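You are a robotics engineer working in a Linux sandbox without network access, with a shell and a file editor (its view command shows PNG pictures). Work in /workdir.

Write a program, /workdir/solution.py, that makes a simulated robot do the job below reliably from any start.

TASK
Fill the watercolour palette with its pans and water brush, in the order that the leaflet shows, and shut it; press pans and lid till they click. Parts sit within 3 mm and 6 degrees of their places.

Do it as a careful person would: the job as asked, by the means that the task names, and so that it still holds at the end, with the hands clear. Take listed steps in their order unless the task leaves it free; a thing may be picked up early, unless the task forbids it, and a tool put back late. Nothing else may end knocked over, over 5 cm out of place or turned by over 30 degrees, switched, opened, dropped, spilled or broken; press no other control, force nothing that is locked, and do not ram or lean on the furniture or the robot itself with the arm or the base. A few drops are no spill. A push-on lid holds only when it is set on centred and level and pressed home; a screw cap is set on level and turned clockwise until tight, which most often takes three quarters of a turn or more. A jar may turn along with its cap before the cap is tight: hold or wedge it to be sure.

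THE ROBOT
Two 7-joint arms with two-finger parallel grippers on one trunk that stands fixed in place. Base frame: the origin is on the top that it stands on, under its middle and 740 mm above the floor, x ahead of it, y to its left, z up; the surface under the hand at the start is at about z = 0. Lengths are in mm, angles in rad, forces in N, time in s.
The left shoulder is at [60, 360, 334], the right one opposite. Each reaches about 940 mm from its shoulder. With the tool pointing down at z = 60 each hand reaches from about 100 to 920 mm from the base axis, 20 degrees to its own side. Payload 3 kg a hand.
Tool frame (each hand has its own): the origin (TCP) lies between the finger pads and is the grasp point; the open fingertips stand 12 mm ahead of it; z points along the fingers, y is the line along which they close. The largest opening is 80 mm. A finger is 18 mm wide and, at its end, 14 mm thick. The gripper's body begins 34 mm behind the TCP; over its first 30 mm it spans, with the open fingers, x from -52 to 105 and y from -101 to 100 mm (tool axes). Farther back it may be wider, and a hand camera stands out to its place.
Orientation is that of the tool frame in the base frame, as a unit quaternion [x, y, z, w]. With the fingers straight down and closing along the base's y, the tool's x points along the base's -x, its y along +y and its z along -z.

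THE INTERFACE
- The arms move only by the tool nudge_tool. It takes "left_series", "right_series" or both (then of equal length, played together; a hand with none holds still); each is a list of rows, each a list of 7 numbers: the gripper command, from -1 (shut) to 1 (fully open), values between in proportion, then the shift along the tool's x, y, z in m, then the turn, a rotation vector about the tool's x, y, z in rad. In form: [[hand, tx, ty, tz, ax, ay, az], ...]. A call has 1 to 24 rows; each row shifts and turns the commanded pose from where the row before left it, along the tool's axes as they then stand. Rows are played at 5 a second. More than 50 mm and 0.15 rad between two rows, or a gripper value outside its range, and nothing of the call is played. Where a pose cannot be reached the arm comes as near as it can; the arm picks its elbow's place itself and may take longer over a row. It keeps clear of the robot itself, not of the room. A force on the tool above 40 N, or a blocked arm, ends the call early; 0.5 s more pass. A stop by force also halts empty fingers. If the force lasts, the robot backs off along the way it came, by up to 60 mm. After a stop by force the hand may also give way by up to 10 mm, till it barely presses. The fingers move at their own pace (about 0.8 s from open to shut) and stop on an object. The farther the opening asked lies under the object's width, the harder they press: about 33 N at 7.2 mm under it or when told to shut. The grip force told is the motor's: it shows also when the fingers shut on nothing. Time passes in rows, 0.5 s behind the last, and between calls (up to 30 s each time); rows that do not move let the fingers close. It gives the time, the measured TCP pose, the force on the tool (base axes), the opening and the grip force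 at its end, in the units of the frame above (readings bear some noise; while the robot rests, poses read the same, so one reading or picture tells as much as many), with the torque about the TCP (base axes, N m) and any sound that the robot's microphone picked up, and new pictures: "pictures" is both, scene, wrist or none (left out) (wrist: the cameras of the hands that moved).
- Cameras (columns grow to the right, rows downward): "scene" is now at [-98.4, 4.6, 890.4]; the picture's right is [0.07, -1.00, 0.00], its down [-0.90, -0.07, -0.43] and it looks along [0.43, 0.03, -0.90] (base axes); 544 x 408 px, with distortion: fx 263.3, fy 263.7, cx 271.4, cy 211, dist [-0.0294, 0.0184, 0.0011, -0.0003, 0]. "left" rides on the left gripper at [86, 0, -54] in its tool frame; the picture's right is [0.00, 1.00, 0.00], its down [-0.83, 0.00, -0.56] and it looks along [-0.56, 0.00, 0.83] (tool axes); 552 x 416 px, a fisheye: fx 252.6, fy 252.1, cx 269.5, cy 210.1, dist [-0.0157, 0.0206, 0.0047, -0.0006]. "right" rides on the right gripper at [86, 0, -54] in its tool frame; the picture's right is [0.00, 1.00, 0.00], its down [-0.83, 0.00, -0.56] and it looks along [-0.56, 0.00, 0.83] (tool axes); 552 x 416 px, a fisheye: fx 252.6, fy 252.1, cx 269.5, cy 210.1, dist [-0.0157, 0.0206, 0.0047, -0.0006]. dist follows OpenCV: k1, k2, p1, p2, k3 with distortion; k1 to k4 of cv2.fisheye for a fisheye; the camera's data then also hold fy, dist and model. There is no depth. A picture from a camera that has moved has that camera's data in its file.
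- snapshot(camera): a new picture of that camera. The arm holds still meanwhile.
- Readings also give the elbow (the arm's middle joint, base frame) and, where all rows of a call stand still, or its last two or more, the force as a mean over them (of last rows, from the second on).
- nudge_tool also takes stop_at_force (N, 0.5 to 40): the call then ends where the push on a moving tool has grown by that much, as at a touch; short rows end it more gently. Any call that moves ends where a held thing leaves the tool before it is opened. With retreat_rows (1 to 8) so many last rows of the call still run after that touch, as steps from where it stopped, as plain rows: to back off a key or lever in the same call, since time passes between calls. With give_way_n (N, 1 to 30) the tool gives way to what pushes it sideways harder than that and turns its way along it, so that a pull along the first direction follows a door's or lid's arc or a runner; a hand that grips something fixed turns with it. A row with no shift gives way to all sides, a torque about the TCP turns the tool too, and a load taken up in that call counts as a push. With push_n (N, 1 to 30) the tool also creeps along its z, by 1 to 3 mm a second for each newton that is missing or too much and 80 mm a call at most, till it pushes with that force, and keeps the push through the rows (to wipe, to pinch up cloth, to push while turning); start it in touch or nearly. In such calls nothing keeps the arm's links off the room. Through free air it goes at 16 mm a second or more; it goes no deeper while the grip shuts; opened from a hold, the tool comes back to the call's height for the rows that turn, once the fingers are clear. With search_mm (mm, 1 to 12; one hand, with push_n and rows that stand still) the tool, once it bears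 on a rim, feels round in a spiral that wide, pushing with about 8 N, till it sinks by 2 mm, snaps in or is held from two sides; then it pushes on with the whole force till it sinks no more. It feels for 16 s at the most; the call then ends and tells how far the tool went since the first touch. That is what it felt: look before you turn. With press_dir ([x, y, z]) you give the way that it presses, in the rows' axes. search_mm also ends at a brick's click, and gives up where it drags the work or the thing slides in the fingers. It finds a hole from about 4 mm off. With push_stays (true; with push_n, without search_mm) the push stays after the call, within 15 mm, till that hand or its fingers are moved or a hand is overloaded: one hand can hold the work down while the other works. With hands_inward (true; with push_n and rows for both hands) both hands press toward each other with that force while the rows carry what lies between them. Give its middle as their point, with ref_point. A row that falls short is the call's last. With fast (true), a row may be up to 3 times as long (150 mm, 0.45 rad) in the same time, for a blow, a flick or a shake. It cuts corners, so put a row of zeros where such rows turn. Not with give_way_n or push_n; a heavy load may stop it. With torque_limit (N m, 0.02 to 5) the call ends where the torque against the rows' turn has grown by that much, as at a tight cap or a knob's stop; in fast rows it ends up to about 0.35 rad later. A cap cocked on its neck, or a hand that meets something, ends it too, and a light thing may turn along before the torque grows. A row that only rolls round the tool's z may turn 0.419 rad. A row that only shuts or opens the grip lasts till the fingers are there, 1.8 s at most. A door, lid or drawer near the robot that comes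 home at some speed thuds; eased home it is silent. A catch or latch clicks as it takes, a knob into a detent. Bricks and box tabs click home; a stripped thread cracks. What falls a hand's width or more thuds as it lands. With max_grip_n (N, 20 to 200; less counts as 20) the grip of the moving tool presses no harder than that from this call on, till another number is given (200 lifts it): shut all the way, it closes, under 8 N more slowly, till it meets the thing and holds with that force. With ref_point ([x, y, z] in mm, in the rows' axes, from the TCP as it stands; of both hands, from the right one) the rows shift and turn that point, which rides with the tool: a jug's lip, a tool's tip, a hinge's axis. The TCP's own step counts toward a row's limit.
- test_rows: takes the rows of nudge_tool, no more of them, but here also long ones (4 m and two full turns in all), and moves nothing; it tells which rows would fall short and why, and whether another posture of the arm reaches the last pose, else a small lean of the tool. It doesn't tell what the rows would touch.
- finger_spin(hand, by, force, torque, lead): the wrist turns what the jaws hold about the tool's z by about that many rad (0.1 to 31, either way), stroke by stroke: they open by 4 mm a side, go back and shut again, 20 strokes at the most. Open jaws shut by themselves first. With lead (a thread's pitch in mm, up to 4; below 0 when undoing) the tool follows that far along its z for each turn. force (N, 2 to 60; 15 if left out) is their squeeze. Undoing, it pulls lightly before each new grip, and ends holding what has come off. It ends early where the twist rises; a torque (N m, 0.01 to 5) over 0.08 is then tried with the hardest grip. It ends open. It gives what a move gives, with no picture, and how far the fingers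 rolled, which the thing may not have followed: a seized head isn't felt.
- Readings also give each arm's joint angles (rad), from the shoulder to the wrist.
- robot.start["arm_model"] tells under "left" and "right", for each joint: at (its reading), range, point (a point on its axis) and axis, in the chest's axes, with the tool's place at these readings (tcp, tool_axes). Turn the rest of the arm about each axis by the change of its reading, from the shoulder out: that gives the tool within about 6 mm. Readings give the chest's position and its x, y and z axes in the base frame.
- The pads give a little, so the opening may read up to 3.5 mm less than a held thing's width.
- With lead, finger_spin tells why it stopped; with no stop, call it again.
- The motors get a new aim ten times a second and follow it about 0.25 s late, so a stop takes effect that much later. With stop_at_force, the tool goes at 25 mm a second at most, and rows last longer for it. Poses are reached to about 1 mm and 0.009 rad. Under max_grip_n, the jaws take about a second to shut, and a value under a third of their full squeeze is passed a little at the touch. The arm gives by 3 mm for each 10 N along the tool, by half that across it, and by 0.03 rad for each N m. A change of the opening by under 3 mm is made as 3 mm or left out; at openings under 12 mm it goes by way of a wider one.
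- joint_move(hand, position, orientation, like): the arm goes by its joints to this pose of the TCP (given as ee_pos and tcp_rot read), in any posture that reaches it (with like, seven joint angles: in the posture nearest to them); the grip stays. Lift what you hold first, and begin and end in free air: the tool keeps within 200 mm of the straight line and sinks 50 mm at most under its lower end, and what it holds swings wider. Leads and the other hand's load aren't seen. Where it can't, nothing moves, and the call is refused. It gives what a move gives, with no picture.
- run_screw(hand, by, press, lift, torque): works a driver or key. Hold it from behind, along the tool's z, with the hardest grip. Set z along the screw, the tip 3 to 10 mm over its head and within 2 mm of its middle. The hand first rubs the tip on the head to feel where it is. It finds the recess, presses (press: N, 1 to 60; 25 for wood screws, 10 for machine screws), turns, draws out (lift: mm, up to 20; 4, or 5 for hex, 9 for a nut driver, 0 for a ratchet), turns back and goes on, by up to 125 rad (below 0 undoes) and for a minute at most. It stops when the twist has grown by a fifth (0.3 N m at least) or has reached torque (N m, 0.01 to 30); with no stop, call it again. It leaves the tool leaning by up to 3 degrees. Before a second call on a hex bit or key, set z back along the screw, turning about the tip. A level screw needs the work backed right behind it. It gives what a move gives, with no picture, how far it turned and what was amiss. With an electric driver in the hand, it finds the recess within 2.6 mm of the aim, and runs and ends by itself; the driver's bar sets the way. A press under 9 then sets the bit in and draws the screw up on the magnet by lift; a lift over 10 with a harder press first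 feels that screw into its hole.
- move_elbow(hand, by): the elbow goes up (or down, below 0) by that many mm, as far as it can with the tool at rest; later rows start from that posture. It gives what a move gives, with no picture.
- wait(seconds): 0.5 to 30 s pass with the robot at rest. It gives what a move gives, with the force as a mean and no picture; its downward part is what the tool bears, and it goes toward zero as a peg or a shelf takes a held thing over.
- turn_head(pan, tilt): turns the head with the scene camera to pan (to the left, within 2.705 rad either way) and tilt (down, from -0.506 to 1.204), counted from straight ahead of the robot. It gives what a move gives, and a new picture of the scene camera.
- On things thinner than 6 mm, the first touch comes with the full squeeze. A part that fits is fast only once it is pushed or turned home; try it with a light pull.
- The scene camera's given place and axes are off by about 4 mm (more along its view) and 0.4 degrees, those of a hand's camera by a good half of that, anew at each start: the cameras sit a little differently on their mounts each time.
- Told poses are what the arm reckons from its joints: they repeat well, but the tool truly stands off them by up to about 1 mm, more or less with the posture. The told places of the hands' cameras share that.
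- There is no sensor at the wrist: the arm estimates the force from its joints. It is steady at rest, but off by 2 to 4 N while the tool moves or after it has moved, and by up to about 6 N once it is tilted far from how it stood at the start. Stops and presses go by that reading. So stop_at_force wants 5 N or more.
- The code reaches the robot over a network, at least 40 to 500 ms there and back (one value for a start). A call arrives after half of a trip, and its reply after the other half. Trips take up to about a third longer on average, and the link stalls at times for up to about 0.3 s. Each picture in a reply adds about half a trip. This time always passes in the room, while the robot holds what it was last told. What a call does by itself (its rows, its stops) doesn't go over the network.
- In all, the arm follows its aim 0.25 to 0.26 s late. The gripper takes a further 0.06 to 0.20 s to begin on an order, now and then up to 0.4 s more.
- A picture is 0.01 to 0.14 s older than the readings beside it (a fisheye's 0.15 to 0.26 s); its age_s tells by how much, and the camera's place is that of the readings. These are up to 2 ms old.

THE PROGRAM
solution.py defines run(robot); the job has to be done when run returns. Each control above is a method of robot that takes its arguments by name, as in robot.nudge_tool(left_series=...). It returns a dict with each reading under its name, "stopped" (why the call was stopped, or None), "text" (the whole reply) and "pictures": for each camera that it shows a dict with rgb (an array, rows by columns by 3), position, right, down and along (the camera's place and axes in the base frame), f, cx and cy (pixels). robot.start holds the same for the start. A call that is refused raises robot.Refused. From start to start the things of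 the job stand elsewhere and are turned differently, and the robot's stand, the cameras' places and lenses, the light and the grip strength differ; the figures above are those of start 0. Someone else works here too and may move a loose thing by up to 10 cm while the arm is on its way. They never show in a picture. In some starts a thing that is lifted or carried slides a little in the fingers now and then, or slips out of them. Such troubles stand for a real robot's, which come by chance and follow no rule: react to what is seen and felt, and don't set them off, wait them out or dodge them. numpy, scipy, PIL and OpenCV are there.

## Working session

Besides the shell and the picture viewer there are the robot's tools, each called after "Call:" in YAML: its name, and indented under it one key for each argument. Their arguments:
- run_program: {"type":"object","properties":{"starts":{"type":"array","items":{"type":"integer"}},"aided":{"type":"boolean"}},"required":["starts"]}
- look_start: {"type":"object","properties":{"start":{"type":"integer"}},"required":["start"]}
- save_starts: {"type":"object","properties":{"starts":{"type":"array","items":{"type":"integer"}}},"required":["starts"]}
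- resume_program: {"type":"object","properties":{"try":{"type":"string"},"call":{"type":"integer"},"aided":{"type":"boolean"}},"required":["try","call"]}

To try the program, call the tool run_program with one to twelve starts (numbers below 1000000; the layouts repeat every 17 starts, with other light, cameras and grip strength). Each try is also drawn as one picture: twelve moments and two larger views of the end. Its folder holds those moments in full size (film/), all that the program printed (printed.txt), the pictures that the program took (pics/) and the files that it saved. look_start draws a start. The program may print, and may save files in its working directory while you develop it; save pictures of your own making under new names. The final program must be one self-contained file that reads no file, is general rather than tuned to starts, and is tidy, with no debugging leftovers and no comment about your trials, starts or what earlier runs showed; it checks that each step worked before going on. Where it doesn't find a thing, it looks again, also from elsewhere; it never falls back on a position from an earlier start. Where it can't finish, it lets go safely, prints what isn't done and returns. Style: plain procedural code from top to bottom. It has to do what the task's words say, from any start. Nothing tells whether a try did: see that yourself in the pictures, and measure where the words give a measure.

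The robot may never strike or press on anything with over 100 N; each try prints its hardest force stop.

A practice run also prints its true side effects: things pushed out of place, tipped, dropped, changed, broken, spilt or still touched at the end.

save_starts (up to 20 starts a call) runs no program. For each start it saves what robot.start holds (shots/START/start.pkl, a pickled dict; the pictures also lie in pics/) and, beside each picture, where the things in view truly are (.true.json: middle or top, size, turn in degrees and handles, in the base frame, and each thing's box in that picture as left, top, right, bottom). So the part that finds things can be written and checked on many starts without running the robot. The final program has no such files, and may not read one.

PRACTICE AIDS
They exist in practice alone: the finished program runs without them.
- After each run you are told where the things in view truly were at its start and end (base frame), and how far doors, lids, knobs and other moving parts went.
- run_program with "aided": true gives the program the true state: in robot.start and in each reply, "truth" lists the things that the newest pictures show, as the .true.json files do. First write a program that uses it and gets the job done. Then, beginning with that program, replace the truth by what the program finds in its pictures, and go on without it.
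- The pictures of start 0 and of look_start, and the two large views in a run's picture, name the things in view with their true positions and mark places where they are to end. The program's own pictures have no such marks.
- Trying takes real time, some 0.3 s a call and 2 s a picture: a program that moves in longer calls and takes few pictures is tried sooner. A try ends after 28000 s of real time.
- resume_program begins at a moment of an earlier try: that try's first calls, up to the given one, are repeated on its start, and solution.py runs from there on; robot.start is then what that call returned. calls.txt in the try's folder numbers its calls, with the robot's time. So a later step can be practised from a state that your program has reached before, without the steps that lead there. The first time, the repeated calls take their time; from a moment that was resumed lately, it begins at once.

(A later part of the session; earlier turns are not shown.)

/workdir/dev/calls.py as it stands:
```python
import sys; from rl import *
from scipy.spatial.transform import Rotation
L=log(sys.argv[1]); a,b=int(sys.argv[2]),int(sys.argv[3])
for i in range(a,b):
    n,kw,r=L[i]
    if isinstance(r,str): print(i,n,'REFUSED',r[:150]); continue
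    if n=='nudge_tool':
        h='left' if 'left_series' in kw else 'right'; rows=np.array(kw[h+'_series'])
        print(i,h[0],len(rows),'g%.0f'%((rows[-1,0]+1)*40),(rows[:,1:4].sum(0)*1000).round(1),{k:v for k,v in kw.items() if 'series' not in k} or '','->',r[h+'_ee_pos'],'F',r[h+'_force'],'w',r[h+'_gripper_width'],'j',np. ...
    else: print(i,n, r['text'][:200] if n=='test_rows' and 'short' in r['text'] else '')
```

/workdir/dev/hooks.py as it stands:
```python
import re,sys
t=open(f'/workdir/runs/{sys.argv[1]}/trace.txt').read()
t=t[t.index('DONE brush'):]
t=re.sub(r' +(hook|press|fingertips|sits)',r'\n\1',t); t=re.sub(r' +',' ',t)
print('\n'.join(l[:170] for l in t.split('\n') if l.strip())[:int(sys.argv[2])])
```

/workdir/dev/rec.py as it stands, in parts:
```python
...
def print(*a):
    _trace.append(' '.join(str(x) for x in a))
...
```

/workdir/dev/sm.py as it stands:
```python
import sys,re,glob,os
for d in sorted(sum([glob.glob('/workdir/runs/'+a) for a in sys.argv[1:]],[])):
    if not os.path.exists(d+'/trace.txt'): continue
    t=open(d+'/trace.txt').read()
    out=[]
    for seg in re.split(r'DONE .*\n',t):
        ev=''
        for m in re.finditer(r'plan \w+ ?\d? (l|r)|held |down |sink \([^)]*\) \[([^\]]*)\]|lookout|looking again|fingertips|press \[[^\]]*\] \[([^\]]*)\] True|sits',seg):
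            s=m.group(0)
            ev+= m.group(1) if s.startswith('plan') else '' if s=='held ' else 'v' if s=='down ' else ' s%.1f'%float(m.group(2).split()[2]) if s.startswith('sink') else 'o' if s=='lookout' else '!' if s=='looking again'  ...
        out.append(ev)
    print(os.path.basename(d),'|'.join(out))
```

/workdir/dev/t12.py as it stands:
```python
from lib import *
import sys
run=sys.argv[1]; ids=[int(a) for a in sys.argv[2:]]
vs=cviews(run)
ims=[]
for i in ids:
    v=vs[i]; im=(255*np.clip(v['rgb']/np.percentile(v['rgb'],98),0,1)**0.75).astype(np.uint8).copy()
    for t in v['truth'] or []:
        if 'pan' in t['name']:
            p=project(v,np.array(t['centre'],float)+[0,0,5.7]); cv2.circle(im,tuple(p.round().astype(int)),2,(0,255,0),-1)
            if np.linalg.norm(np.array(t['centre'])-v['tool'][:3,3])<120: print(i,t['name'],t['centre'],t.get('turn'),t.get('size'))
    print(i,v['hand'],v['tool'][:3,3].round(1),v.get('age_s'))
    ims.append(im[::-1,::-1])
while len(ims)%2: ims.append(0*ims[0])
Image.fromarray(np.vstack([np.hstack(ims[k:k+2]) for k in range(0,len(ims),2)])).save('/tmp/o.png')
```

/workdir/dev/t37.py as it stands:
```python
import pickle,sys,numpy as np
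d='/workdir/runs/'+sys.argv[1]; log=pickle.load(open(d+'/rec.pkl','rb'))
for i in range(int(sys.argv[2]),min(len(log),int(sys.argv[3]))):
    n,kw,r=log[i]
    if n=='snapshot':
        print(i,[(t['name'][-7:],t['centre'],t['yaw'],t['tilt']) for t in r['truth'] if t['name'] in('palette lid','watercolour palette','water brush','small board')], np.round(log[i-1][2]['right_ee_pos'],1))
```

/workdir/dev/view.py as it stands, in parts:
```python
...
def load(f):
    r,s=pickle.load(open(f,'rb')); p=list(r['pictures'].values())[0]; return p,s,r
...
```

Call:
run_program:
  starts: [240,241,242,244,245,247,250,253,254,282,283,286]
  aided: true

```text
start 240: the program ran to its end; ended at 677 s after 516 calls; force stops 0; side effects: none; picture: runs/041_start240/film.png
truly, at the start (base frame, mm): water brush middle [436.0, 190.0, 24.0], turned -180.0 degrees; watercolour pan middle [363.0, -20.0, 12.0], turned -12.0 degrees; watercolour pan middle [199.0, 312.0, 10.0], turned -175.0 degrees; watercolour pan middle [374.0, 69.0, 12.0], turned 95.0 degrees; watercolour pan middle [475.0, 310.0, 10.0], turned 37.0 degrees; watercolour pan middle [206.0, -16.0, 10.0], turned 66.0 degrees; watercolour pan middle [399.0, 322.0, 12.0], turned -20.0 degrees; watercolour pan middle [244.0, 47.0, 12.0], turned -19.0 degrees; palette lid middle [360.0, 190.0, 16.0], turned -90.0 degrees; pocket palette leaflet middle [612.0, 202.0, 133.0], turned -90.0 degrees; small board middle [340.0, 190.0, 12.0], turned -90.0 degrees
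truly, at the end (base frame, mm): water brush middle [243.0, 191.0, 18.0], turned -180.0 degrees; watercolour pan middle [267.0, 266.0, 18.0], turned 90.0 degrees; watercolour pan middle [267.0, 241.0, 18.0], turned 90.0 degrees; watercolour pan middle [267.0, 216.0, 18.0], turned 90.0 degrees; watercolour pan middle [267.0, 191.0, 18.0], turned 90.0 degrees; watercolour pan middle [268.0, 166.0, 18.0], turned 90.0 degrees; watercolour pan middle [268.0, 141.0, 18.0], turned -90.0 degrees; watercolour pan middle [268.0, 116.0, 18.0], turned -90.0 degrees; palette lid middle [259.0, 191.0, 19.0], turned -90.0 degrees; watercolour palette middle [259.0, 191.0, 11.0], turned -90.0 degrees; small board middle [340.0, 191.0, 12.0], turned -90.0 degrees; pocket palette leaflet middle [612.0, 202.0, 133.0], turned -90.0 degrees; yellow t-shirt middle [310.0, -248.0, 18.0], its own corners (two of the hem, then the upper outer ends) [[355.0, -184.0, 1.0], [324.0, -123.0, 2.0], [250.0, -194.0, 44.0], [391.0, -178.0, 16.0]], the middle of its top edge [319.0, -333.0, 34.0], 29% lying open
pan 2: it slipped out of the fingers; looking again
The palette is filled and shut.

start 241: the program ran to its end; ended at 723 s after 502 calls; force stops 0; side effects: none; picture: runs/041_start241/film.png
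truly, at the start (base frame, mm): water brush middle [436.0, 190.0, 24.0], turned -180.0 degrees; watercolour pan middle [460.0, 25.0, 12.0], turned -108.0 degrees; watercolour pan middle [318.0, 49.0, 12.0], turned -74.0 degrees; watercolour pan middle [321.0, -52.0, 9.0], turned -6.0 degrees; watercolour pan middle [253.0, 429.0, 10.0], turned -74.0 degrees; watercolour pan middle [264.0, 0.0, 12.0], turned 58.0 degrees; watercolour pan middle [237.0, 349.0, 12.0], turned 24.0 degrees; watercolour pan middle [369.0, 379.0, 12.0], turned 41.0 degrees; palette lid middle [360.0, 190.0, 16.0], turned -90.0 degrees; pocket palette leaflet middle [619.0, 188.0, 133.0], turned -88.0 degrees; small board middle [340.0, 190.0, 12.0], turned -90.0 degrees
truly, at the end (base frame, mm): water brush middle [244.0, 190.0, 18.0], turned -180.0 degrees; watercolour pan middle [269.0, 265.0, 18.0], turned -90.0 degrees; watercolour pan middle [269.0, 240.0, 18.0], turned -90.0 degrees; watercolour pan middle [269.0, 215.0, 18.0], turned -90.0 degrees; watercolour pan middle [269.0, 190.0, 18.0], turned 90.0 degrees; watercolour pan middle [269.0, 165.0, 18.0], turned 90.0 degrees; watercolour pan middle [269.0, 140.0, 18.0], turned -90.0 degrees; watercolour pan middle [269.0, 115.0, 18.0], turned -90.0 degrees; palette lid middle [261.0, 190.0, 19.0], turned -90.0 degrees; watercolour palette middle [261.0, 190.0, 11.0], turned -90.0 degrees; small board middle [340.0, 191.0, 12.0], turned -90.0 degrees; pocket palette leaflet middle [619.0, 188.0, 133.0], turned -88.0 degrees; yellow t-shirt middle [310.0, -248.0, 18.0], its own corners (two of the hem, then the upper outer ends) [[355.0, -184.0, 1.0], [324.0, -123.0, 1.0], [250.0, -194.0, 44.0], [391.0, -178.0, 16.0]], the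 middle of its top edge [319.0, -333.0, 34.0], 29% lying open
The palette is filled and shut.

start 242: the program ran to its end; ended at 1008 s after 750 calls; force stops 0; side effects: none; picture: runs/041_start242/film.png
truly, at the start (base frame, mm): water brush middle [436.0, 190.0, 24.0], turned -180.0 degrees; watercolour pan middle [412.0, -50.0, 10.0], turned 28.0 degrees; watercolour pan middle [261.0, 56.0, 12.0], turned 62.0 degrees; watercolour pan middle [420.0, 32.0, 12.0], turned 114.0 degrees; watercolour pan middle [398.0, 360.0, 12.0], turned 168.0 degrees; watercolour pan middle [226.0, -1.0, 12.0], turned -1.0 degrees; watercolour pan middle [404.0, 419.0, 12.0], turned 57.0 degrees; watercolour pan middle [476.0, 98.0, 10.0], turned 125.0 degrees; palette lid middle [360.0, 190.0, 16.0], turned -90.0 degrees; pocket palette leaflet middle [612.0, 109.0, 133.0], turned -92.0 degrees; small board middle [340.0, 190.0, 12.0], turned -90.0 degrees; watercolour palette middle [260.0, 190.0, 11.0], turned -90.0 degrees
truly, at the end (base frame, mm): water brush middle [245.0, 194.0, 18.0], turned 180.0 degrees; watercolour pan middle [269.0, 268.0, 18.0], turned 90.0 degrees; watercolour pan middle [269.0, 243.0, 18.0], turned 90.0 degrees; watercolour pan middle [270.0, 218.0, 18.0], turned 90.0 degrees; watercolour pan middle [270.0, 193.0, 18.0], turned 90.0 degrees; watercolour pan middle [270.0, 168.0, 18.0], turned 90.0 degrees; watercolour pan middle [270.0, 143.0, 18.0], turned -90.0 degrees; watercolour pan middle [270.0, 118.0, 18.0], turned 90.0 degrees; palette lid middle [335.0, 136.0, 16.0], turned -92.0 degrees; watercolour palette middle [262.0, 193.0, 11.0], turned -90.0 degrees; small board middle [340.0, 191.0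, 12.0], turned -90.0 degrees; pocket palette leaflet middle [612.0, 109.0, 133.0], turned -92.0 degrees
lid: there is no way to take lid; looking again
lid: there is no way to take lid; looking again
lid: there is no way to take lid; looking again
Stopped: lid could not be brought home
Not done: lid

start 244: the program ran to its end; ended at 652 s after 552 calls; force stops 0; side effects: none; picture: runs/041_start244/film.png
truly, at the start (base frame, mm): water brush middle [436.0, 190.0, 24.0], turned -180.0 degrees; watercolour pan middle [223.0, 53.0, 12.0], turned -100.0 degrees; watercolour pan middle [457.0, 374.0, 12.0], turned -65.0 degrees; watercolour pan middle [298.0, -49.0, 9.0], turned -102.0 degrees; watercolour pan middle [294.0, 404.0, 12.0], turned 100.0 degrees; watercolour pan middle [389.0, 339.0, 12.0], turned 156.0 degrees; watercolour pan middle [454.0, 316.0, 12.0], turned -127.0 degrees; watercolour pan middle [199.0, 376.0, 10.0], turned 174.0 degrees; palette lid middle [360.0, 190.0, 16.0], turned -90.0 degrees; pocket palette leaflet middle [610.0, 152.0, 133.0], turned -86.0 degrees; small board middle [340.0, 190.0, 12.0], turned -90.0 degrees; watercolour palette middle [260.0, 190.0, 11.0], turned -90.0 degrees; yellow t-shirt middle [310.0, -248.0, 18.0], its own corners (two of the hem, then the upper outer ends) [[355.0, -184.0, 1.0], [324.0, -124.0, 2.0], [250.0, -194.0, 44.0], [391.0, -178.0, 16.0]], the middle of its top edge [318.0, -333.0, 34.0], 29% lying open
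truly, at the end (base frame, mm): water brush middle [243.0, 190.0, 18.0], turned 180.0 degrees; watercolour pan middle [268.0, 264.0, 18.0], turned -90.0 degrees; watercolour pan middle [268.0, 239.0, 18.0], turned -91.0 degrees; watercolour pan middle [268.0, 214.0, 18.0], turned -90.0 degrees; watercolour pan middle [268.0, 189.0, 18.0], turned 90.0 degrees; watercolour pan middle [268.0, 164.0, 18.0], turned 90.0 degrees; watercolour pan middle [268.0, 139.0, 18.0], turned 90.0 degrees; watercolour pan middle [268.0, 114.0, 18.0], turned 90.0 degrees; palette lid middle [260.0, 189.0, 19.0], turned -90.0 degrees; watercolour palette middle [260.0, 189.0, 11.0], turned -90.0 degrees; small board middle [340.0, 190.0, 12.0], turned -90.0 degrees; pocket palette leaflet middle [610.0, 152.0, 133.0], turned -86.0 degrees; yellow t-shirt middle [310.0, -248.0, 18.0], its own corners (two of the hem, then the upper outer ends) [[355.0, -184.0, 1.0], [324.0, -124.0, 2.0], [250.0, -194.0, 44.0], [391.0, -178.0, 16.0]], the middle of its top edge [318.0, -333.0, 34.0], 29% lying open
The palette is filled and shut.

start 245: the program ran to its end; ended at 543 s after 500 calls; force stops 0; side effects: none; picture: runs/041_start245/film.png
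truly, at the start (base frame, mm): water brush middle [436.0, 290.0, 24.0], turned -180.0 degrees; watercolour pan middle [420.0, 135.0, 12.0], turned 166.0 degrees; watercolour pan middle [326.0, 479.0, 12.0], turned -156.0 degrees; watercolour pan middle [454.0, 53.0, 10.0], turned -24.0 degrees; watercolour pan middle [209.0, 433.0, 10.0], turned -176.0 degrees; watercolour pan middle [224.0, 113.0, 12.0], turned -62.0 degrees; watercolour pan middle [358.0, 531.0, 10.0], turned 170.0 degrees; watercolour pan middle [347.0, 116.0, 12.0], turned -39.0 degrees; palette lid middle [360.0, 290.0, 16.0], turned -90.0 degrees; pocket palette leaflet middle [612.0, 232.0, 133.0], turned -87.0 degrees; small board middle [340.0, 290.0, 12.0], turned -90.0 degrees; watercolour palette middle [260.0, 290.0, 11.0], turned -90.0 degrees; yellow t-shirt middle [310.0, -148.0, 18.0], its own corners (two of the hem, then the upper outer ends) [[355.0, -84.0, 1.0], [324.0, -24.0, 2.0], [250.0, -94.0, 44.0], [391.0, -78.0, 16.0]], the middle of its top edge [318.0, -233.0, 34.0], 29% lying open
truly, at the end (base frame, mm): water brush middle [243.0, 289.0, 18.0], turned 180.0 degrees; watercolour pan middle [267.0, 363.0, 18.0], turned 90.0 degrees; watercolour pan middle [267.0, 338.0, 18.0], turned 90.0 degrees; watercolour pan middle [267.0, 313.0, 18.0], turned 90.0 degrees; watercolour pan middle [267.0, 288.0, 18.0], turned 90.0 degrees; watercolour pan middle [267.0, 263.0, 18.0], turned -89.0 degrees; watercolour pan middle [267.0, 238.0, 18.0], turned 90.0 degrees; watercolour pan middle [267.0, 213.0, 18.0], turned -91.0 degrees; palette lid middle [259.0, 288.0, 19.0], turned -90.0 degrees; watercolour palette middle [259.0, 288.0, 11.0], turned -90.0 degrees; small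 board middle [340.0, 290.0, 12.0], turned -90.0 degrees; pocket palette leaflet middle [612.0, 232.0, 133.0], turned -87.0 degrees; yellow t-shirt middle [310.0, -148.0, 18.0], its own corners (two of the hem, then the upper outer ends) [[355.0, -84.0, 1.0], [324.0, -24.0, 2.0], [250.0, -94.0, 44.0], [391.0, -78.0, 16.0]], the middle of its top edge [318.0, -233.0, 34.0], 29% lying open
The palette is filled and shut.

start 247: the program ran to its end; ended at 585 s after 449 calls; force stops 0; side effects: none; picture: runs/041_start247/film.png
truly, at the start (base frame, mm): water brush middle [436.0, 240.0, 24.0], turned -180.0 degrees; watercolour pan middle [220.0, 41.0, 12.0], turned -45.0 degrees; watercolour pan middle [463.0, 382.0, 12.0], turned 113.0 degrees; watercolour pan middle [281.0, 80.0, 12.0], turned 143.0 degrees; watercolour pan middle [349.0, 466.0, 12.0], turned -176.0 degrees; watercolour pan middle [460.0, 105.0, 12.0], turned 86.0 degrees; watercolour pan middle [346.0, 389.0, 12.0], turned 37.0 degrees; watercolour pan middle [379.0, 103.0, 12.0], turned 68.0 degrees; palette lid middle [360.0, 240.0, 16.0], turned -90.0 degrees; pocket palette leaflet middle [620.0, 181.0, 133.0], turned -87.0 degrees; small board middle [340.0, 240.0, 12.0], turned -90.0 degrees; watercolour palette middle [260.0, 240.0, 11.0], turned -90.0 degrees; yellow t-shirt middle [310.0, -198.0, 18.0], its own corners (two of the hem, then the upper outer ends) [[355.0, -134.0, 1.0], [324.0, -73.0, 2.0], [250.0, -144.0, 44.0], [391.0, -128.0, 16.0]], the middle of its top edge [319.0, -283.0, 34.0], 29% lying open
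truly, at the end (base frame, mm): water brush middle [242.0, 241.0, 18.0], turned 179.0 degrees; watercolour pan middle [267.0, 315.0, 18.0], turned -90.0 degrees; watercolour pan middle [267.0, 290.0, 18.0], turned 90.0 degrees; watercolour pan middle [267.0, 265.0, 18.0], turned 90.0 degrees; watercolour pan middle [267.0, 240.0, 18.0], turned 90.0 degrees; watercolour pan middle [267.0, 215.0, 18.0], turned 90.0 degrees; watercolour pan middle [267.0, 190.0, 18.0], turned -90.0 degrees; watercolour pan middle [267.0, 165.0, 18.0], turned 90.0 degrees; palette lid middle [259.0, 240.0, 19.0], turned -90.0 degrees; watercolour palette middle [259.0, 240.0, 11.0], turned -90.0 degrees; small board middle [340.0, 241.0, 12.0], turned -90.0 degrees; pocket palette leaflet middle [620.0, 181.0, 133.0], turned -87.0 degrees; yellow t-shirt middle [310.0, -198.0, 18.0], its own corners (two of the hem, then the upper outer ends) [[355.0, -134.0, 1.0], [324.0, -73.0, 2.0], [250.0, -144.0, 44.0], [391.0, -128.0, 16.0]], the middle of its top edge [319.0, -283.0, 34.0], 29% lying open
The palette is filled and shut.

start 250: the program ran to its end; ended at 535 s after 459 calls; force stops 0; side effects: none; picture: runs/041_start250/film.png
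truly, at the start (base frame, mm): water brush middle [436.0, 190.0, 24.0], turned -180.0 degrees; watercolour pan middle [321.0, 21.0, 12.0], turned -32.0 degrees; watercolour pan middle [426.0, 329.0, 12.0], turned -131.0 degrees; watercolour pan middle [373.0, 40.0, 12.0], turned -96.0 degrees; watercolour pan middle [309.0, 423.0, 11.0], turned -164.0 degrees; watercolour pan middle [382.0, 337.0, 12.0], turned 178.0 degrees; watercolour pan middle [269.0, 347.0, 12.0], turned 81.0 degrees; watercolour pan middle [242.0, 419.0, 12.0], turned -35.0 degrees; palette lid middle [360.0, 190.0, 16.0], turned -90.0 degrees; pocket palette leaflet middle [620.0, 108.0, 133.0], turned -92.0 degrees
truly, at the end (base frame, mm): water brush middle [243.0, 190.0, 18.0], turned 180.0 degrees; watercolour pan middle [268.0, 265.0, 18.0], turned -90.0 degrees; watercolour pan middle [267.0, 240.0, 18.0], turned 90.0 degrees; watercolour pan middle [267.0, 215.0, 18.0], turned -91.0 degrees; watercolour pan middle [267.0, 190.0, 18.0], turned 89.0 degrees; watercolour pan middle [267.0, 165.0, 18.0], turned 90.0 degrees; watercolour pan middle [267.0, 140.0, 18.0], turned -90.0 degrees; watercolour pan middle [267.0, 115.0, 18.0], turned 90.0 degrees; palette lid middle [259.0, 190.0, 19.0], turned -90.0 degrees; watercolour palette middle [259.0, 190.0, 11.0], turned -90.0 degrees; small board middle [340.0, 191.0, 12.0], turned -90.0 degrees; pocket palette leaflet middle [620.0, 108.0, 133.0], turned -92.0 degrees; yellow t-shirt middle [310.0, -248.0, 18.0], its own corners (two of the hem, then the upper outer ends) [[355.0, -184.0, 1.0], [324.0, -124.0, 2.0], [250.0, -194.0, 44.0], [391.0, -178.0, 16.0]], the middle of its top edge [318.0, -333.0, 34.0], 29% lying open
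The palette is filled and shut.

start 253: the program ran to its end; ended at 796 s after 546 calls; force stops 0; side effects: none; picture: runs/041_start253/film.png
truly, at the start (base frame, mm): water brush middle [436.0, 190.0, 24.0], turned -180.0 degrees; watercolour pan middle [283.0, 57.0, 12.0], turned 113.0 degrees; watercolour pan middle [386.0, 372.0, 12.0], turned -78.0 degrees; watercolour pan middle [295.0, -52.0, 9.0], turned -132.0 degrees; watercolour pan middle [445.0, 309.0, 12.0], turned -107.0 degrees; watercolour pan middle [476.0, 45.0, 9.0], turned -97.0 degrees; watercolour pan middle [283.0, 336.0, 12.0], turned 98.0 degrees; watercolour pan middle [445.0, 363.0, 12.0], turned -73.0 degrees; palette lid middle [360.0, 190.0, 16.0], turned -90.0 degrees; pocket palette leaflet middle [604.0, 219.0, 133.0], turned -90.0 degrees; small board middle [340.0, 190.0, 12.0], turned -90.0 degrees; watercolour palette middle [260.0, 190.0, 11.0], turned -90.0 degrees
truly, at the end (base frame, mm): water brush middle [243.0, 190.0, 18.0], turned -180.0 degrees; watercolour pan middle [268.0, 265.0, 18.0], turned 90.0 degrees; watercolour pan middle [268.0, 240.0, 18.0], turned -91.0 degrees; watercolour pan middle [268.0, 215.0, 18.0], turned -91.0 degrees; watercolour pan middle [268.0, 190.0, 18.0], turned -90.0 degrees; watercolour pan middle [268.0, 165.0, 18.0], turned -91.0 degrees; watercolour pan middle [267.0, 140.0, 18.0], turned 90.0 degrees; watercolour pan middle [267.0, 115.0, 18.0], turned -90.0 degrees; palette lid middle [260.0, 190.0, 19.0], turned -90.0 degrees; watercolour palette middle [260.0, 190.0, 11.0], turned -90.0 degrees; small board middle [340.0, 190.0, 12.0], turned -90.0 degrees; pocket palette leaflet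 middle [604.0, 219.0, 133.0], turned -90.0 degrees; yellow t-shirt middle [310.0, -248.0, 18.0], its own corners (two of the hem, then the upper outer ends) [[355.0, -184.0, 1.0], [324.0, -124.0, 2.0], [250.0, -194.0, 44.0], [391.0, -178.0, 16.0]], the middle of its top edge [318.0, -333.0, 34.0], 29% lying open
pan 5: it slipped out of the fingers; looking again
lid: it slipped out of the fingers; looking again
The palette is filled and shut.

start 254: the program ran to its end; ended at 678 s after 508 calls; force stops 0; side effects: none; picture: runs/041_start254/film.png
truly, at the start (base frame, mm): water brush middle [436.0, 290.0, 24.0], turned -180.0 degrees; watercolour pan middle [362.0, 52.0, 10.0], turned 126.0 degrees; watercolour pan middle [287.0, 473.0, 12.0], turned -93.0 degrees; watercolour pan middle [219.0, 68.0, 12.0], turned -60.0 degrees; watercolour pan middle [368.0, 487.0, 12.0], turned 160.0 degrees; watercolour pan middle [264.0, 162.0, 12.0], turned 21.0 degrees; watercolour pan middle [204.0, 507.0, 9.0], turned 145.0 degrees; watercolour pan middle [394.0, 422.0, 12.0], turned -88.0 degrees; palette lid middle [360.0, 290.0, 16.0], turned -90.0 degrees; pocket palette leaflet middle [602.0, 276.0, 133.0], turned -96.0 degrees; small board middle [340.0, 290.0, 12.0], turned -90.0 degrees; watercolour palette middle [260.0, 290.0, 11.0], turned -90.0 degrees; yellow t-shirt middle [310.0, -148.0, 18.0], its own corners (two of the hem, then the upper outer ends) [[355.0, -84.0, 1.0], [324.0, -24.0, 2.0], [250.0, -94.0, 44.0], [391.0, -78.0, 16.0]], the middle of its top edge [318.0, -233.0, 34.0], 29% lying open
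truly, at the end (base frame, mm): water brush middle [243.0, 289.0, 18.0], turned -180.0 degrees; watercolour pan middle [268.0, 364.0, 18.0], turned 91.0 degrees; watercolour pan middle [268.0, 339.0, 18.0], turned -89.0 degrees; watercolour pan middle [268.0, 314.0, 18.0], turned -90.0 degrees; watercolour pan middle [268.0, 289.0, 18.0], turned 90.0 degrees; watercolour pan middle [268.0, 264.0, 18.0], turned 90.0 degrees; watercolour pan middle [268.0, 239.0, 18.0], turned 91.0 degrees; watercolour pan middle [268.0, 214.0, 18.0], turned -90.0 degrees; palette lid middle [260.0, 289.0, 19.0], turned -90.0 degrees; watercolour palette middle [260.0, 289.0, 11.0], turned -90.0 degrees; small board middle [340.0, 290.0, 12.0], turned -90.0 degrees; pocket palette leaflet middle [602.0, 276.0, 133.0], turned -96.0 degrees; yellow t-shirt middle [310.0, -148.0, 18.0], its own corners (two of the hem, then the upper outer ends) [[355.0, -84.0, 1.0], [324.0, -24.0, 2.0], [250.0, -94.0, 44.0], [391.0, -78.0, 16.0]], the middle of its top edge [318.0, -233.0, 34.0], 29% lying open
The palette is filled and shut.

start 282: the program ran to its end; ended at 711 s after 571 calls; force stops 0; side effects: none; picture: runs/041_start282/film.png
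truly, at the start (base frame, mm): water brush middle [436.0, 390.0, 24.0], turned -180.0 degrees; watercolour pan middle [439.0, 190.0, 12.0], turned 55.0 degrees; watercolour pan middle [472.0, 400.0, 10.0], turned 4.0 degrees; watercolour pan middle [455.0, 275.0, 12.0], turned -80.0 degrees; watercolour pan middle [476.0, 513.0, 9.0], turned 101.0 degrees; watercolour pan middle [203.0, 523.0, 9.0], turned -162.0 degrees; watercolour pan middle [223.0, 576.0, 12.0], turned -29.0 degrees; watercolour pan middle [442.0, 589.0, 12.0], turned 29.0 degrees; palette lid middle [360.0, 390.0, 16.0], turned -90.0 degrees; pocket palette leaflet middle [614.0, 348.0, 133.0], turned -88.0 degrees; small board middle [340.0, 390.0, 12.0], turned -90.0 degrees; watercolour palette middle [260.0, 390.0, 11.0], turned -90.0 degrees; yellow t-shirt middle [310.0, -48.0, 18.0], its own corners (two of the hem, then the upper outer ends) [[355.0, 16.0, 1.0], [324.0, 77.0, 2.0], [250.0, 6.0, 44.0], [391.0, 22.0, 16.0]], the middle of its top edge [319.0, -133.0, 34.0], 29% lying open
truly, at the end (base frame, mm): water brush middle [242.0, 398.0, 18.0], turned 180.0 degrees; watercolour pan middle [266.0, 472.0, 18.0], turned -90.0 degrees; watercolour pan middle [266.0, 447.0, 18.0], turned -90.0 degrees; watercolour pan middle [267.0, 422.0, 18.0], turned -90.0 degrees; watercolour pan middle [267.0, 397.0, 18.0], turned 90.0 degrees; watercolour pan middle [267.0, 372.0, 18.0], turned 90.0 degrees; watercolour pan middle [267.0, 347.0, 18.0], turned -90.0 degrees; watercolour pan middle [267.0, 322.0, 18.0], turned -89.0 degrees; palette lid middle [259.0, 397.0, 19.0], turned -90.0 degrees; watercolour palette middle [259.0, 397.0, 11.0], turned -90.0 degrees; small board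 middle [340.0, 391.0, 12.0], turned -90.0 degrees; pocket palette leaflet middle [614.0, 348.0, 133.0], turned -88.0 degrees; yellow t-shirt middle [310.0, -48.0, 18.0], its own corners (two of the hem, then the upper outer ends) [[355.0, 16.0, 1.0], [324.0, 77.0, 2.0], [250.0, 6.0, 44.0], [391.0, 22.0, 16.0]], the middle of its top edge [319.0, -133.0, 34.0], 29% lying open
The palette is filled and shut.

start 283: the program ran to its end; ended at 729 s after 645 calls; force stops 0; side effects: none; picture: runs/041_start283/film.png
truly, at the start (base frame, mm): water brush middle [436.0, 390.0, 24.0], turned -180.0 degrees; watercolour pan middle [219.0, 176.0, 12.0], turned -105.0 degrees; watercolour pan middle [475.0, 416.0, 10.0], turned -161.0 degrees; watercolour pan middle [441.0, 198.0, 12.0], turned -82.0 degrees; watercolour pan middle [363.0, 578.0, 12.0], turned 36.0 degrees; watercolour pan middle [390.0, 268.0, 12.0], turned -101.0 degrees; watercolour pan middle [220.0, 597.0, 12.0], turned 52.0 degrees; watercolour pan middle [307.0, 590.0, 12.0], turned -46.0 degrees; palette lid middle [360.0, 390.0, 16.0], turned -90.0 degrees; small board middle [340.0, 390.0, 12.0], turned -90.0 degrees; watercolour palette middle [260.0, 390.0, 11.0], turned -90.0 degrees; pocket palette leaflet middle [619.0, 364.0, 133.0], turned -92.0 degrees; yellow t-shirt middle [310.0, -48.0, 18.0], its own corners (two of the hem, then the upper outer ends) [[355.0, 16.0, 1.0], [324.0, 77.0, 2.0], [250.0, 6.0, 44.0], [391.0, 22.0, 16.0]], the middle of its top edge [319.0, -133.0, 34.0], 29% lying open
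truly, at the end (base frame, mm): water brush middle [242.0, 396.0, 18.0], turned -179.0 degrees; watercolour pan middle [266.0, 471.0, 18.0], turned 90.0 degrees; watercolour pan middle [267.0, 446.0, 18.0], turned 90.0 degrees; watercolour pan middle [267.0, 421.0, 18.0], turned 91.0 degrees; watercolour pan middle [267.0, 396.0, 18.0], turned -89.0 degrees; watercolour pan middle [267.0, 371.0, 18.0], turned -90.0 degrees; watercolour pan middle [267.0, 346.0, 18.0], turned -89.0 degrees; watercolour pan middle [267.0, 321.0, 18.0], turned -90.0 degrees; palette lid middle [259.0, 396.0, 19.0], turned -90.0 degrees; watercolour palette middle [259.0, 396.0, 11.0], turned -90.0 degrees; small board middle [340.0, 391.0, 12.0], turned -90.0 degrees; pocket palette leaflet middle [619.0, 364.0, 133.0], turned -92.0 degrees; yellow t-shirt middle [310.0, -48.0, 18.0], its own corners (two of the hem, then the upper outer ends) [[355.0, 16.0, 1.0], [324.0, 77.0, 2.0], [250.0, 6.0, 44.0], [391.0, 22.0, 16.0]], the middle of its top edge [319.0, -133.0, 34.0], 29% lying open
lid: lid does not show where it was gripped; looking again
The palette is filled and shut.

start 286: the program ran to its end; ended at 755 s after 587 calls; force stops 0; side effects: none; picture: runs/041_start286/film.png
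truly, at the start (base frame, mm): water brush middle [436.0, 390.0, 24.0], turned -180.0 degrees; watercolour pan middle [400.0, 219.0, 12.0], turned 107.0 degrees; watercolour pan middle [325.0, 528.0, 12.0], turned -175.0 degrees; watercolour pan middle [397.0, 553.0, 12.0], turned -61.0 degrees; watercolour pan middle [227.0, 592.0, 12.0], turned 21.0 degrees; watercolour pan middle [310.0, 172.0, 12.0], turned 25.0 degrees; watercolour pan middle [253.0, 257.0, 12.0], turned -42.0 degrees; watercolour pan middle [477.0, 376.0, 9.0], turned -61.0 degrees; palette lid middle [360.0, 390.0, 16.0], turned -90.0 degrees; pocket palette leaflet middle [621.0, 417.0, 133.0], turned -88.0 degrees; yellow t-shirt middle [310.0, -48.0, 18.0], its own corners (two of the hem, then the upper outer ends) [[355.0, 16.0, 1.0], [324.0, 77.0, 2.0], [250.0, 6.0, 44.0], [391.0, 22.0, 16.0]], the middle of its top edge [319.0, -133.0, 34.0], 29% lying open; small board middle [340.0, 390.0, 12.0], turned -90.0 degrees; watercolour palette middle [260.0, 390.0, 11.0], turned -90.0 degrees
truly, at the end (base frame, mm): water brush middle [243.0, 393.0, 18.0], turned 180.0 degrees; watercolour pan middle [267.0, 468.0, 18.0], turned -90.0 degrees; watercolour pan middle [267.0, 443.0, 18.0], turned -90.0 degrees; watercolour pan middle [267.0, 418.0, 18.0], turned 90.0 degrees; watercolour pan middle [267.0, 393.0, 18.0], turned -90.0 degrees; watercolour pan middle [267.0, 368.0, 18.0], turned -91.0 degrees; watercolour pan middle [267.0, 343.0, 18.0], turned -90.0 degrees; watercolour pan middle [267.0, 318.0, 18.0], turned 90.0 degrees; palette lid middle [259.0, 393.0, 19.0], turned -90.0 degrees; watercolour palette middle [259.0, 393.0, 11.0], turned -90.0 degrees; small board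 middle [340.0, 390.0, 12.0], turned -90.0 degrees; pocket palette leaflet middle [621.0, 417.0, 133.0], turned -88.0 degrees; yellow t-shirt middle [310.0, -48.0, 18.0], its own corners (two of the hem, then the upper outer ends) [[355.0, 16.0, 1.0], [324.0, 77.0, 2.0], [250.0, 6.0, 44.0], [391.0, 22.0, 16.0]], the middle of its top edge [319.0, -133.0, 34.0], 29% lying open
pan 1: it slipped out of the fingers; looking again
pan 1: the fingers missed pan 1; looking again
pan 7: it slipped out of the fingers; looking again
The palette is filled and shut.
```

```bash
cd /workdir/dev; python3 sm.py '041*'; python3 hooks.py 041_start242 1800; python3 t37.py 041_start242 440 560 | cut -c1-230 | tail -12
```

```text
041_start240 oorr s1.7 c18|rvrvr!r s1.5 c20|r s1.5 c16|rvr s1.3 c23|rvr s1.0 c18|r s1.2 c16|r s6.7 s1.5 c15|rF|r c8|
041_start241 rvr s1.3 c17|r s1.4 c18|rvr s1.3 c16|rlvr s1.6 c18|r s1.1 c21|rvr s1.7 c18|rvr s1.7 c17|r|r c15|
041_start242 rvr s0.8 c18|r s2.8 c22|r s5.0 s2.1 c18|r s0.3|r s1.6 c21|r s1.1 c19|rvr s1.3 c19|r|rr!!!!!!!!!!!!!!!!!!!!!!
041_start244 oooor s1.7 c18|lvr s1.4 c17|rvr s1.7 c16|rvr s1.3 c19|r s1.1 c22|r s1.0 c17|rorvrvr s1.1 c17|rF|r c13|
041_start245 r s1.4 c16|lvr s1.4 c15|rvr s1.2 c16|lvr s1.2 c15|r s0.7 c16|lvr s1.2 c19|r s1.2 c15|rF|r c14|
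041_start247 r s1.2 c13|lvr s1.9 c16|r s2.0 c15|lvr s1.8 c16|rvr s1.1 c18|r s1.3 c13|r s1.0 c16|r|r c6|
041_start250 r s1.3 c19|r s1.3 c16r s1.1 c19|r s1.6 c15|lllvr s1.5 c16|r s1.2 c14|r s1.0 c17|r s1.0 c15|r|r c12|
041_start253 r s1.2 c17|rvr s1.2 c16|rvr s1.4 c15|rvr s1.2 c17|rv!rvr s1.1 c22|r s1.1 c19|lvr s1.3 c16|r|r!r c13|
041_start254 rvr s1.2 c16|rr s1.4 c18|r s1.3 c17|lvr s1.3 c18|r s1.4 c19|lvr s1.3 c15|l s1.8 c14F c16|rF|r c13|
041_start282 ol s1.6 c14|llvl s1.0|lvl s1.1 c16|llvr s1.0 c13|llvrvr s2.3 c22|lvr s1.1 c15|lvr s0.8 c16|r|r c6|
041_start283 ol s2.2 c17|lvl s1.1 c15|rvl s1.5 c12|lvrr s1.1 c14|r s1.3 c18|lvrvr s2.6|lvr s1.2 c18|r|rrvr!rF c12|
041_start286 l!or!oorvl s1.1 c19|lvl s1.2 c20|l s1.4 c16|lvr s1.0 c17|r s0.7 c17|r s1.3 c18|rllv!r s0.6 c16|rF|r c8|
DONE brush 427.8
plan lid right 0.23 [358.23 190.59 25.16 0. -0.05 1.57] 80 [260.87 192.91 29.95 0. 0. 1.57] [pic 61 call 381] refit palette 0.81 False (260.4 193.2 10.6 | 0.3 0.2 yaw 0.1
 [pic 62 call 385] refit lid 0.0 True (331.9 143.2 23.4 | 3.9 9.4 yaw -1.3)
plan lid right 2.61 [333.72 142.46 34.21 0.07 0.16 1.55] 80 None
 [pic 63 call 390] refit lid 0.64 True (333.9 135.9 15.0 | -0.0 -0.0 yaw -2.1)
 refit lid 0.83 False (333.7 136.0 15.0 | 0.0 -0.0 yaw -2.0)
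lid: there is no way to take lid; looking again
 [pic 64 call 399] [pic 65 call 403] [pic 66 call 407] refit palette 0.64 False (259.8 193.7 10.7 | 0.1 -0.1 yaw 0.3)
 refit lid 0 True (333.5 136.0 14.2 | 0.2 -2.8 yaw -1.9)
lid: there is no way to take lid; looking again
 [pic 67 call 416] [pic 68 call 420] [pic 69 call 424] refit palette 0.63 False (259.7 193.7 10.8 | 0.1 -0.1 yaw 0.3)
 refit lid 0 True (333.4 136.1 14.1 | 0.2 -2.6 yaw -1.9)
lid: there is no way to take lid; looking again
 [pic 70 call 433] [pic 71 call 437] [pic 72 call 441] refit palette 0.63 False (259.9 193.8 10.7 | 0.1 -0.0 yaw 0.3)
 refit lid 0 True (333.4 136.1 14.4 | 0.3 -2.9 yaw -1.9)
lid: there is no way to take lid; looking again
 [pic 73 call 450] [pic 74 call 454] [pic 75 call 458] refit palette 0.63 False (259.6 193.8 10.8 | 0.1 -0.1 yaw 0.3)
 refit lid 0 True (333.3 136.2 14.5 | 0.1 -2.4 yaw -2.0)
lid: there is no way to take lid; looking again
 [pic 76 call 467] [pic 77 call 471] [pic 78 call 475] refit palette 0.6 False (259.8 193.8 10.5 | 0.1 -0.0 yaw 0.3)
 refit lid 0 True (333.6 136.0 13.7 | -0.0 -3.0 yaw -2.0)
lid: there is no way to take lid; looking again
 [pic 79 call 484] [pic 80 call 488] [pic 81 call 492] refit palette 0.62 False (259.9 193.6 10.5 | 0.2 -0.1 yaw 0.4)
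 refit lid 0 True (333.6 135.9 14.0 | 0.1 -2.9 yaw
492 [('r brush', [245.0, 194.0, 18.0], 180.0, 90), ('tte lid', [335.0, 136.0, 16.0], -92.0, 0), ('palette', [262.0, 193.0, 11.0], -90.0, 0), ('l board', [340.0, 191.0, 12.0], -90.0, 0)] [298.6 339.5 222.5]
501 [('r brush', [245.0, 194.0, 18.0], 180.0, 90), ('tte lid', [335.0, 136.0, 16.0], -92.0, 0), ('palette', [262.0, 193.0, 11.0], -90.0, 0), ('l board', [340.0, 191.0, 12.0], -90.0, 0)] [299.4   0.6 220.8]
505 [('r brush', [245.0, 194.0, 18.0], 180.0, 90), ('tte lid', [335.0, 136.0, 16.0], -92.0, 0), ('palette', [262.0, 193.0, 11.0], -90.0, 0), ('l board', [340.0, 191.0, 12.0], -90.0, 0)] [300.3 170.2 221.1]
509 [('r brush', [245.0, 194.0, 18.0], 180.0, 90), ('tte lid', [335.0, 136.0, 16.0], -92.0, 0), ('palette', [262.0, 193.0, 11.0], -90.0, 0), ('l board', [340.0, 191.0, 12.0], -90.0, 0)] [300.5 340.4 221.5]
518 [('r brush', [245.0, 194.0, 18.0], 180.0, 90), ('tte lid', [335.0, 136.0, 16.0], -92.0, 0), ('palette', [262.0, 193.0, 11.0], -90.0, 0), ('l board', [340.0, 191.0, 12.0], -90.0, 0)] [300.8  -1.4 219.8]
522 [('r brush', [245.0, 194.0, 18.0], 180.0, 90), ('tte lid', [335.0, 136.0, 16.0], -92.0, 0), ('palette', [262.0, 193.0, 11.0], -90.0, 0), ('l board', [340.0, 191.0, 12.0], -90.0, 0)] [300.4 168.8 219.2]
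526 [('r brush', [245.0, 194.0, 18.0], 180.0, 90), ('tte lid', [335.0, 136.0, 16.0], -92.0, 0), ('palette', [262.0, 193.0, 11.0], -90.0, 0), ('l board', [340.0, 191.0, 12.0], -90.0, 0)] [299.3 337.6 218.7]
535 [('r brush', [245.0, 194.0, 18.0], 180.0, 90), ('tte lid', [335.0, 136.0, 16.0], -92.0, 0), ('palette', [262.0, 193.0, 11.0], -90.0, 0), ('l board', [340.0, 191.0, 12.0], -90.0, 0)] [2.995e+02 2.000e-01 2.215e+02]
539 [('r brush', [245.0, 194.0, 18.0], 180.0, 90), ('tte lid', [335.0, 136.0, 16.0], -92.0, 0), ('palette', [262.0, 193.0, 11.0], -90.0, 0), ('l board', [340.0, 191.0, 12.0], -90.0, 0)] [300.3 170.5 221.7]
543 [('r brush', [245.0, 194.0, 18.0], 180.0, 90), ('tte lid', [335.0, 136.0, 16.0], -92.0, 0), ('palette', [262.0, 193.0, 11.0], -90.0, 0), ('l board', [340.0, 191.0, 12.0], -90.0, 0)] [300.5 339.1 222.1]
552 [('r brush', [245.0, 194.0, 18.0], 180.0, 90), ('tte lid', [335.0, 136.0, 16.0], -92.0, 0), ('palette', [262.0, 193.0, 11.0], -90.0, 0), ('l board', [340.0, 191.0, 12.0], -90.0, 0)] [301.3  -1.5 218.9]
556 [('r brush', [245.0, 194.0, 18.0], 180.0, 90), ('tte lid', [335.0, 136.0, 16.0], -92.0, 0), ('palette', [262.0, 193.0, 11.0], -90.0, 0), ('l board', [340.0, 191.0, 12.0], -90.0, 0)] [300.9 168.4 218.2]
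```

```bash
cd /workdir/dev; cat > t42.py <<'E'
import pickle,glob,numpy as np
# moves of things by the other worker, from the truth in aided runs
for d in sorted(glob.glob('/workdir/runs/0[2-4][0-9]_*')):
    try: log=pickle.load(open(d+'/rec.pkl','rb'))
    except Exception: continue
    if len(log)<300: continue
    last={}
    for i,(n,kw,r) in enumerate(log):
        if n!='snapshot' or isinstance(r,str) or not r.get('truth'): continue
        for t in r['truth']:
            k=t['name']
            if k in('palette lid','water brush','watercolour palette'):
                c=np.array(t['centre'])
                if k in last and last[k][2] and np.linalg.norm(c-last[k][0])>12 and abs(c[2]-last[k][0][2])<13 and c[2]<26:
                    held=any(l[0]=='nudge_tool' and not isinstance(l[2],str) and min(l[2]['left_gripper_width'],l[2]['right_gripper_width'])<(62 if 'lid' in k else 14) and max(l[2]['left_grasp_force'],l[2]['right_grasp_force'])>10 for l in log[last[k][3]:i])
                    if not held: print(d[-12:],k,last[k][0],c,round(np.linalg.norm(c-last[k][0])),t['yaw']-last[k][1])
                last[k]=(c,t['yaw'],k not in last or (last[k][2] and np.linalg.norm(c-last[k][0])<12),i)
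E
python3 t42.py
```

```text
031_start205 palette lid [360. 240.  16.] [349. 290.  16.] 51 0.0
031_start211 palette lid [360. 290.  16.] [340. 366.  16.] 79 0.0
041_start241 palette lid [360. 190.  16.] [357. 259.  16.] 69 0.0
041_start242 palette lid [360. 190.  16.] [326. 135.  16.] 65 0.0
```

```bash
cd /workdir/dev; python3 t37.py 041_start242 378 392 | cut -c1-230; python3 calls.py 041_start242 381 395 | cut -c1-170; python3 t12.py 041_start242 62 63 >/dev/null
```

```text
381 [('r brush', [245.0, 194.0, 18.0], 180.0, 90), ('tte lid', [335.0, 136.0, 16.0], -92.0, 0), ('palette', [262.0, 193.0, 11.0], -90.0, 0), ('l board', [340.0, 191.0, 12.0], -90.0, 0)] [259.6 193.4  59.4]
385 [('r brush', [245.0, 194.0, 18.0], 180.0, 90), ('tte lid', [335.0, 136.0, 16.0], -92.0, 0), ('l board', [340.0, 191.0, 12.0], -90.0, 0), ('palette', [262.0, 193.0, 11.0], -90.0, 0)] [353.8 190.8  90.1]
390 [('r brush', [245.0, 194.0, 18.0], 180.0, 90), ('tte lid', [335.0, 136.0, 16.0], -92.0, 0), ('l board', [340.0, 191.0, 12.0], -90.0, 0), ('palette', [262.0, 193.0, 11.0], -90.0, 0)] [343.  138.8  97.3]
381 snapshot 
382 test_rows 
383 r 5 g80 [  2.6 -94.5 -28.7]  -> [354.1, 190.7, 90.1] F [0.6, 1.9, 0.0] w 79.7 j   
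384 wait 
385 snapshot 
386 test_rows 
387 test_rows 
388 r 4 g80 [52.1 10.4 -9.1]  -> [343.1, 138.6, 97.5] F [0.4, 1.7, 0.9] w 79.7 j   
389 wait 
390 snapshot 
391 r 1 g80 [ 0.  0. -0.]  -> [343.0, 138.8, 97.3] F [0.4, 1.8, 0.8] w 79.7 j   
392 r 2 g80 [-0.5  1.3 -7.9]  -> [342.8, 138.7, 105.8] F [-0.1, 1.9, 1.2] w 79.7 j   
393 test_rows 
394 r 15 g80 [ 129.6 -190.4 -339.3]  -> [429.8, -128.9, 429.2] F [0.6, 0.2, 0.4] w 79.7 j   
```

View /tmp/o.png

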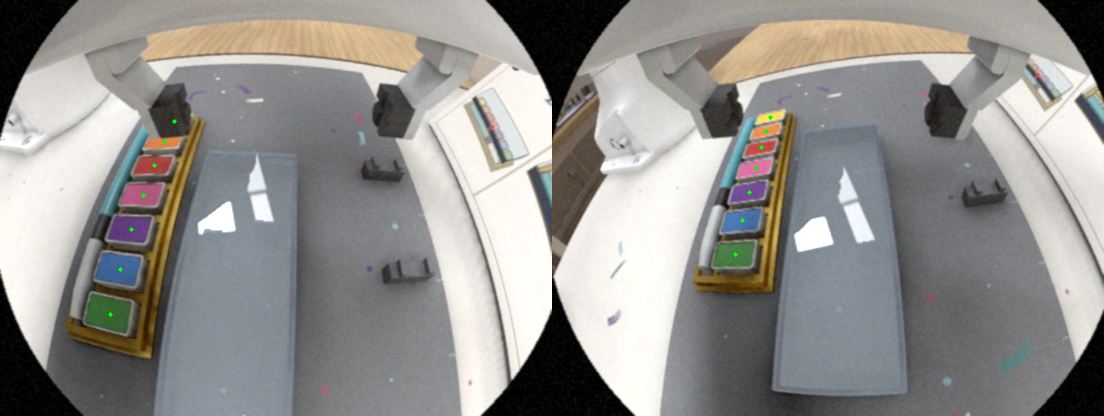

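```bash
cd /workdir/dev; cat > t43.py <<'E'
import pickle,sys,numpy as np
for run in sys.argv[1:]:
    log=pickle.load(open('/workdir/runs/'+run+'/rec.pkl','rb')); last=None
    for i,(n,kw,r) in enumerate(log):
        if n!='snapshot' or not r.get('truth'): continue
        for t in r['truth']:
            if t['name']=='palette lid':
                c=np.array(t['centre'])
                if last is not None and np.linalg.norm(c-last[0])>1.5 and c[2]<18 and c[0]>300: print(run,last[1],'->',i,last[0],c,t['yaw'],'hand',log[i-1][2][kw['camera']+'_ee_pos'],log[i-1][2][kw['camera']+'_gripper_width'])
                last=(c,i)
E
python3 t43.py 031_start205 031_start211 041_start241 041_start242; grep -a "sink\|DONE" ../runs/041_start242/trace.txt | sed 's/  */ /g' | cut -c1-130
```

```text
031_start205 92 -> 102 [360. 240.  16.] [349. 290.  16.] -90.0 hand [278.2, 103.4, 84.0] 44.9
031_start211 226 -> 236 [360. 290.  16.] [340. 366.  16.] -90.0 hand [280.4, 172.1, 85.7] 44.9
041_start241 82 -> 89 [360. 190.  16.] [357. 259.  16.] -90.0 hand [308.1, 81.4, 82.8] 44.9
041_start242 120 -> 126 [360. 190.  16.] [326. 135.  16.] -90.0 hand [402.9, 64.5, 82.0] 45.0
041_start242 147 -> 164 [327. 135.  16.] [330. 135.  16.] -92.0 hand [266.2, 219.1, 66.6] 80.0
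041_start242 326 -> 343 [333. 136.  16.] [335. 136.  16.] -92.0 hand [267.3, 120.8, 66.2] 80.0
 sink (0, 0, 0) [ 0.4 -0.158 0.781 0.001 0.007 -0.004] [0.3, 2.1, 1.8] press [268.0, 266.5, 33.1] [0.6 2. 3.8] False
DONE pan 1 102.6
 sink (0, 0, 0) [-0.037 -0.22 2.841 -0.004 -0. 0.001] [0.2, -2.0, 6.2] press [267.6, 242.3, 34.9] [ 0.1 -3. 8.3] False
DONE pan 2 141.3
 sink (0, 0, 0) [0.07 0.882 5.041 0.003 0.002 0.003] [-4.3, -3.6, 19.2] [pic 25 call 147] grip pan 3 1.0 40 (-0.0 0.6 -1.4 | 0.0 0
 sink (0, 0, 0) [ 0.054 -0.328 2.125 -0.001 -0.002 0.001] [-0.2, 1.7, 4.5] press [267.8, 218.0, 35.3] [-0.5 0.8 6.3] False
DONE pan 3 185.0
 sink (0, 0, 0) [ 0.087 -0.775 0.286 -0.003 -0.006 0.001] [1.0, 2.0, 1.0] press [267.8, 192.3, 31.8] [1. 2. 3.1] False
DONE pan 4 230.7
 sink (0, 0, 0) [ 0.273 0.072 1.583 0.003 -0.006 0.006] [0.4, -0.5, 3.7] press [268.2, 169.0, 33.7] [1.4 0. 4.6] False
DONE pan 5 273.6
 sink (0, 0, 0) [ 0.372 0.39 1.089 -0. -0.003 -0.004] [0.7, 0.4, 2.4] press [268.7, 144.4, 33.4] [ 0.3 -0.4 4.9] False
DONE pan 6 321.0
 sink (0, 0, 0) [ 0.223 0.058 1.285 -0.003 0.002 -0.005] [-0.9, 1.1, 3.9] press [269.4, 120.0, 33.3] [-1.3 -0.2 7.5] False
DONE pan 7 387.0
DONE brush 427.8
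```

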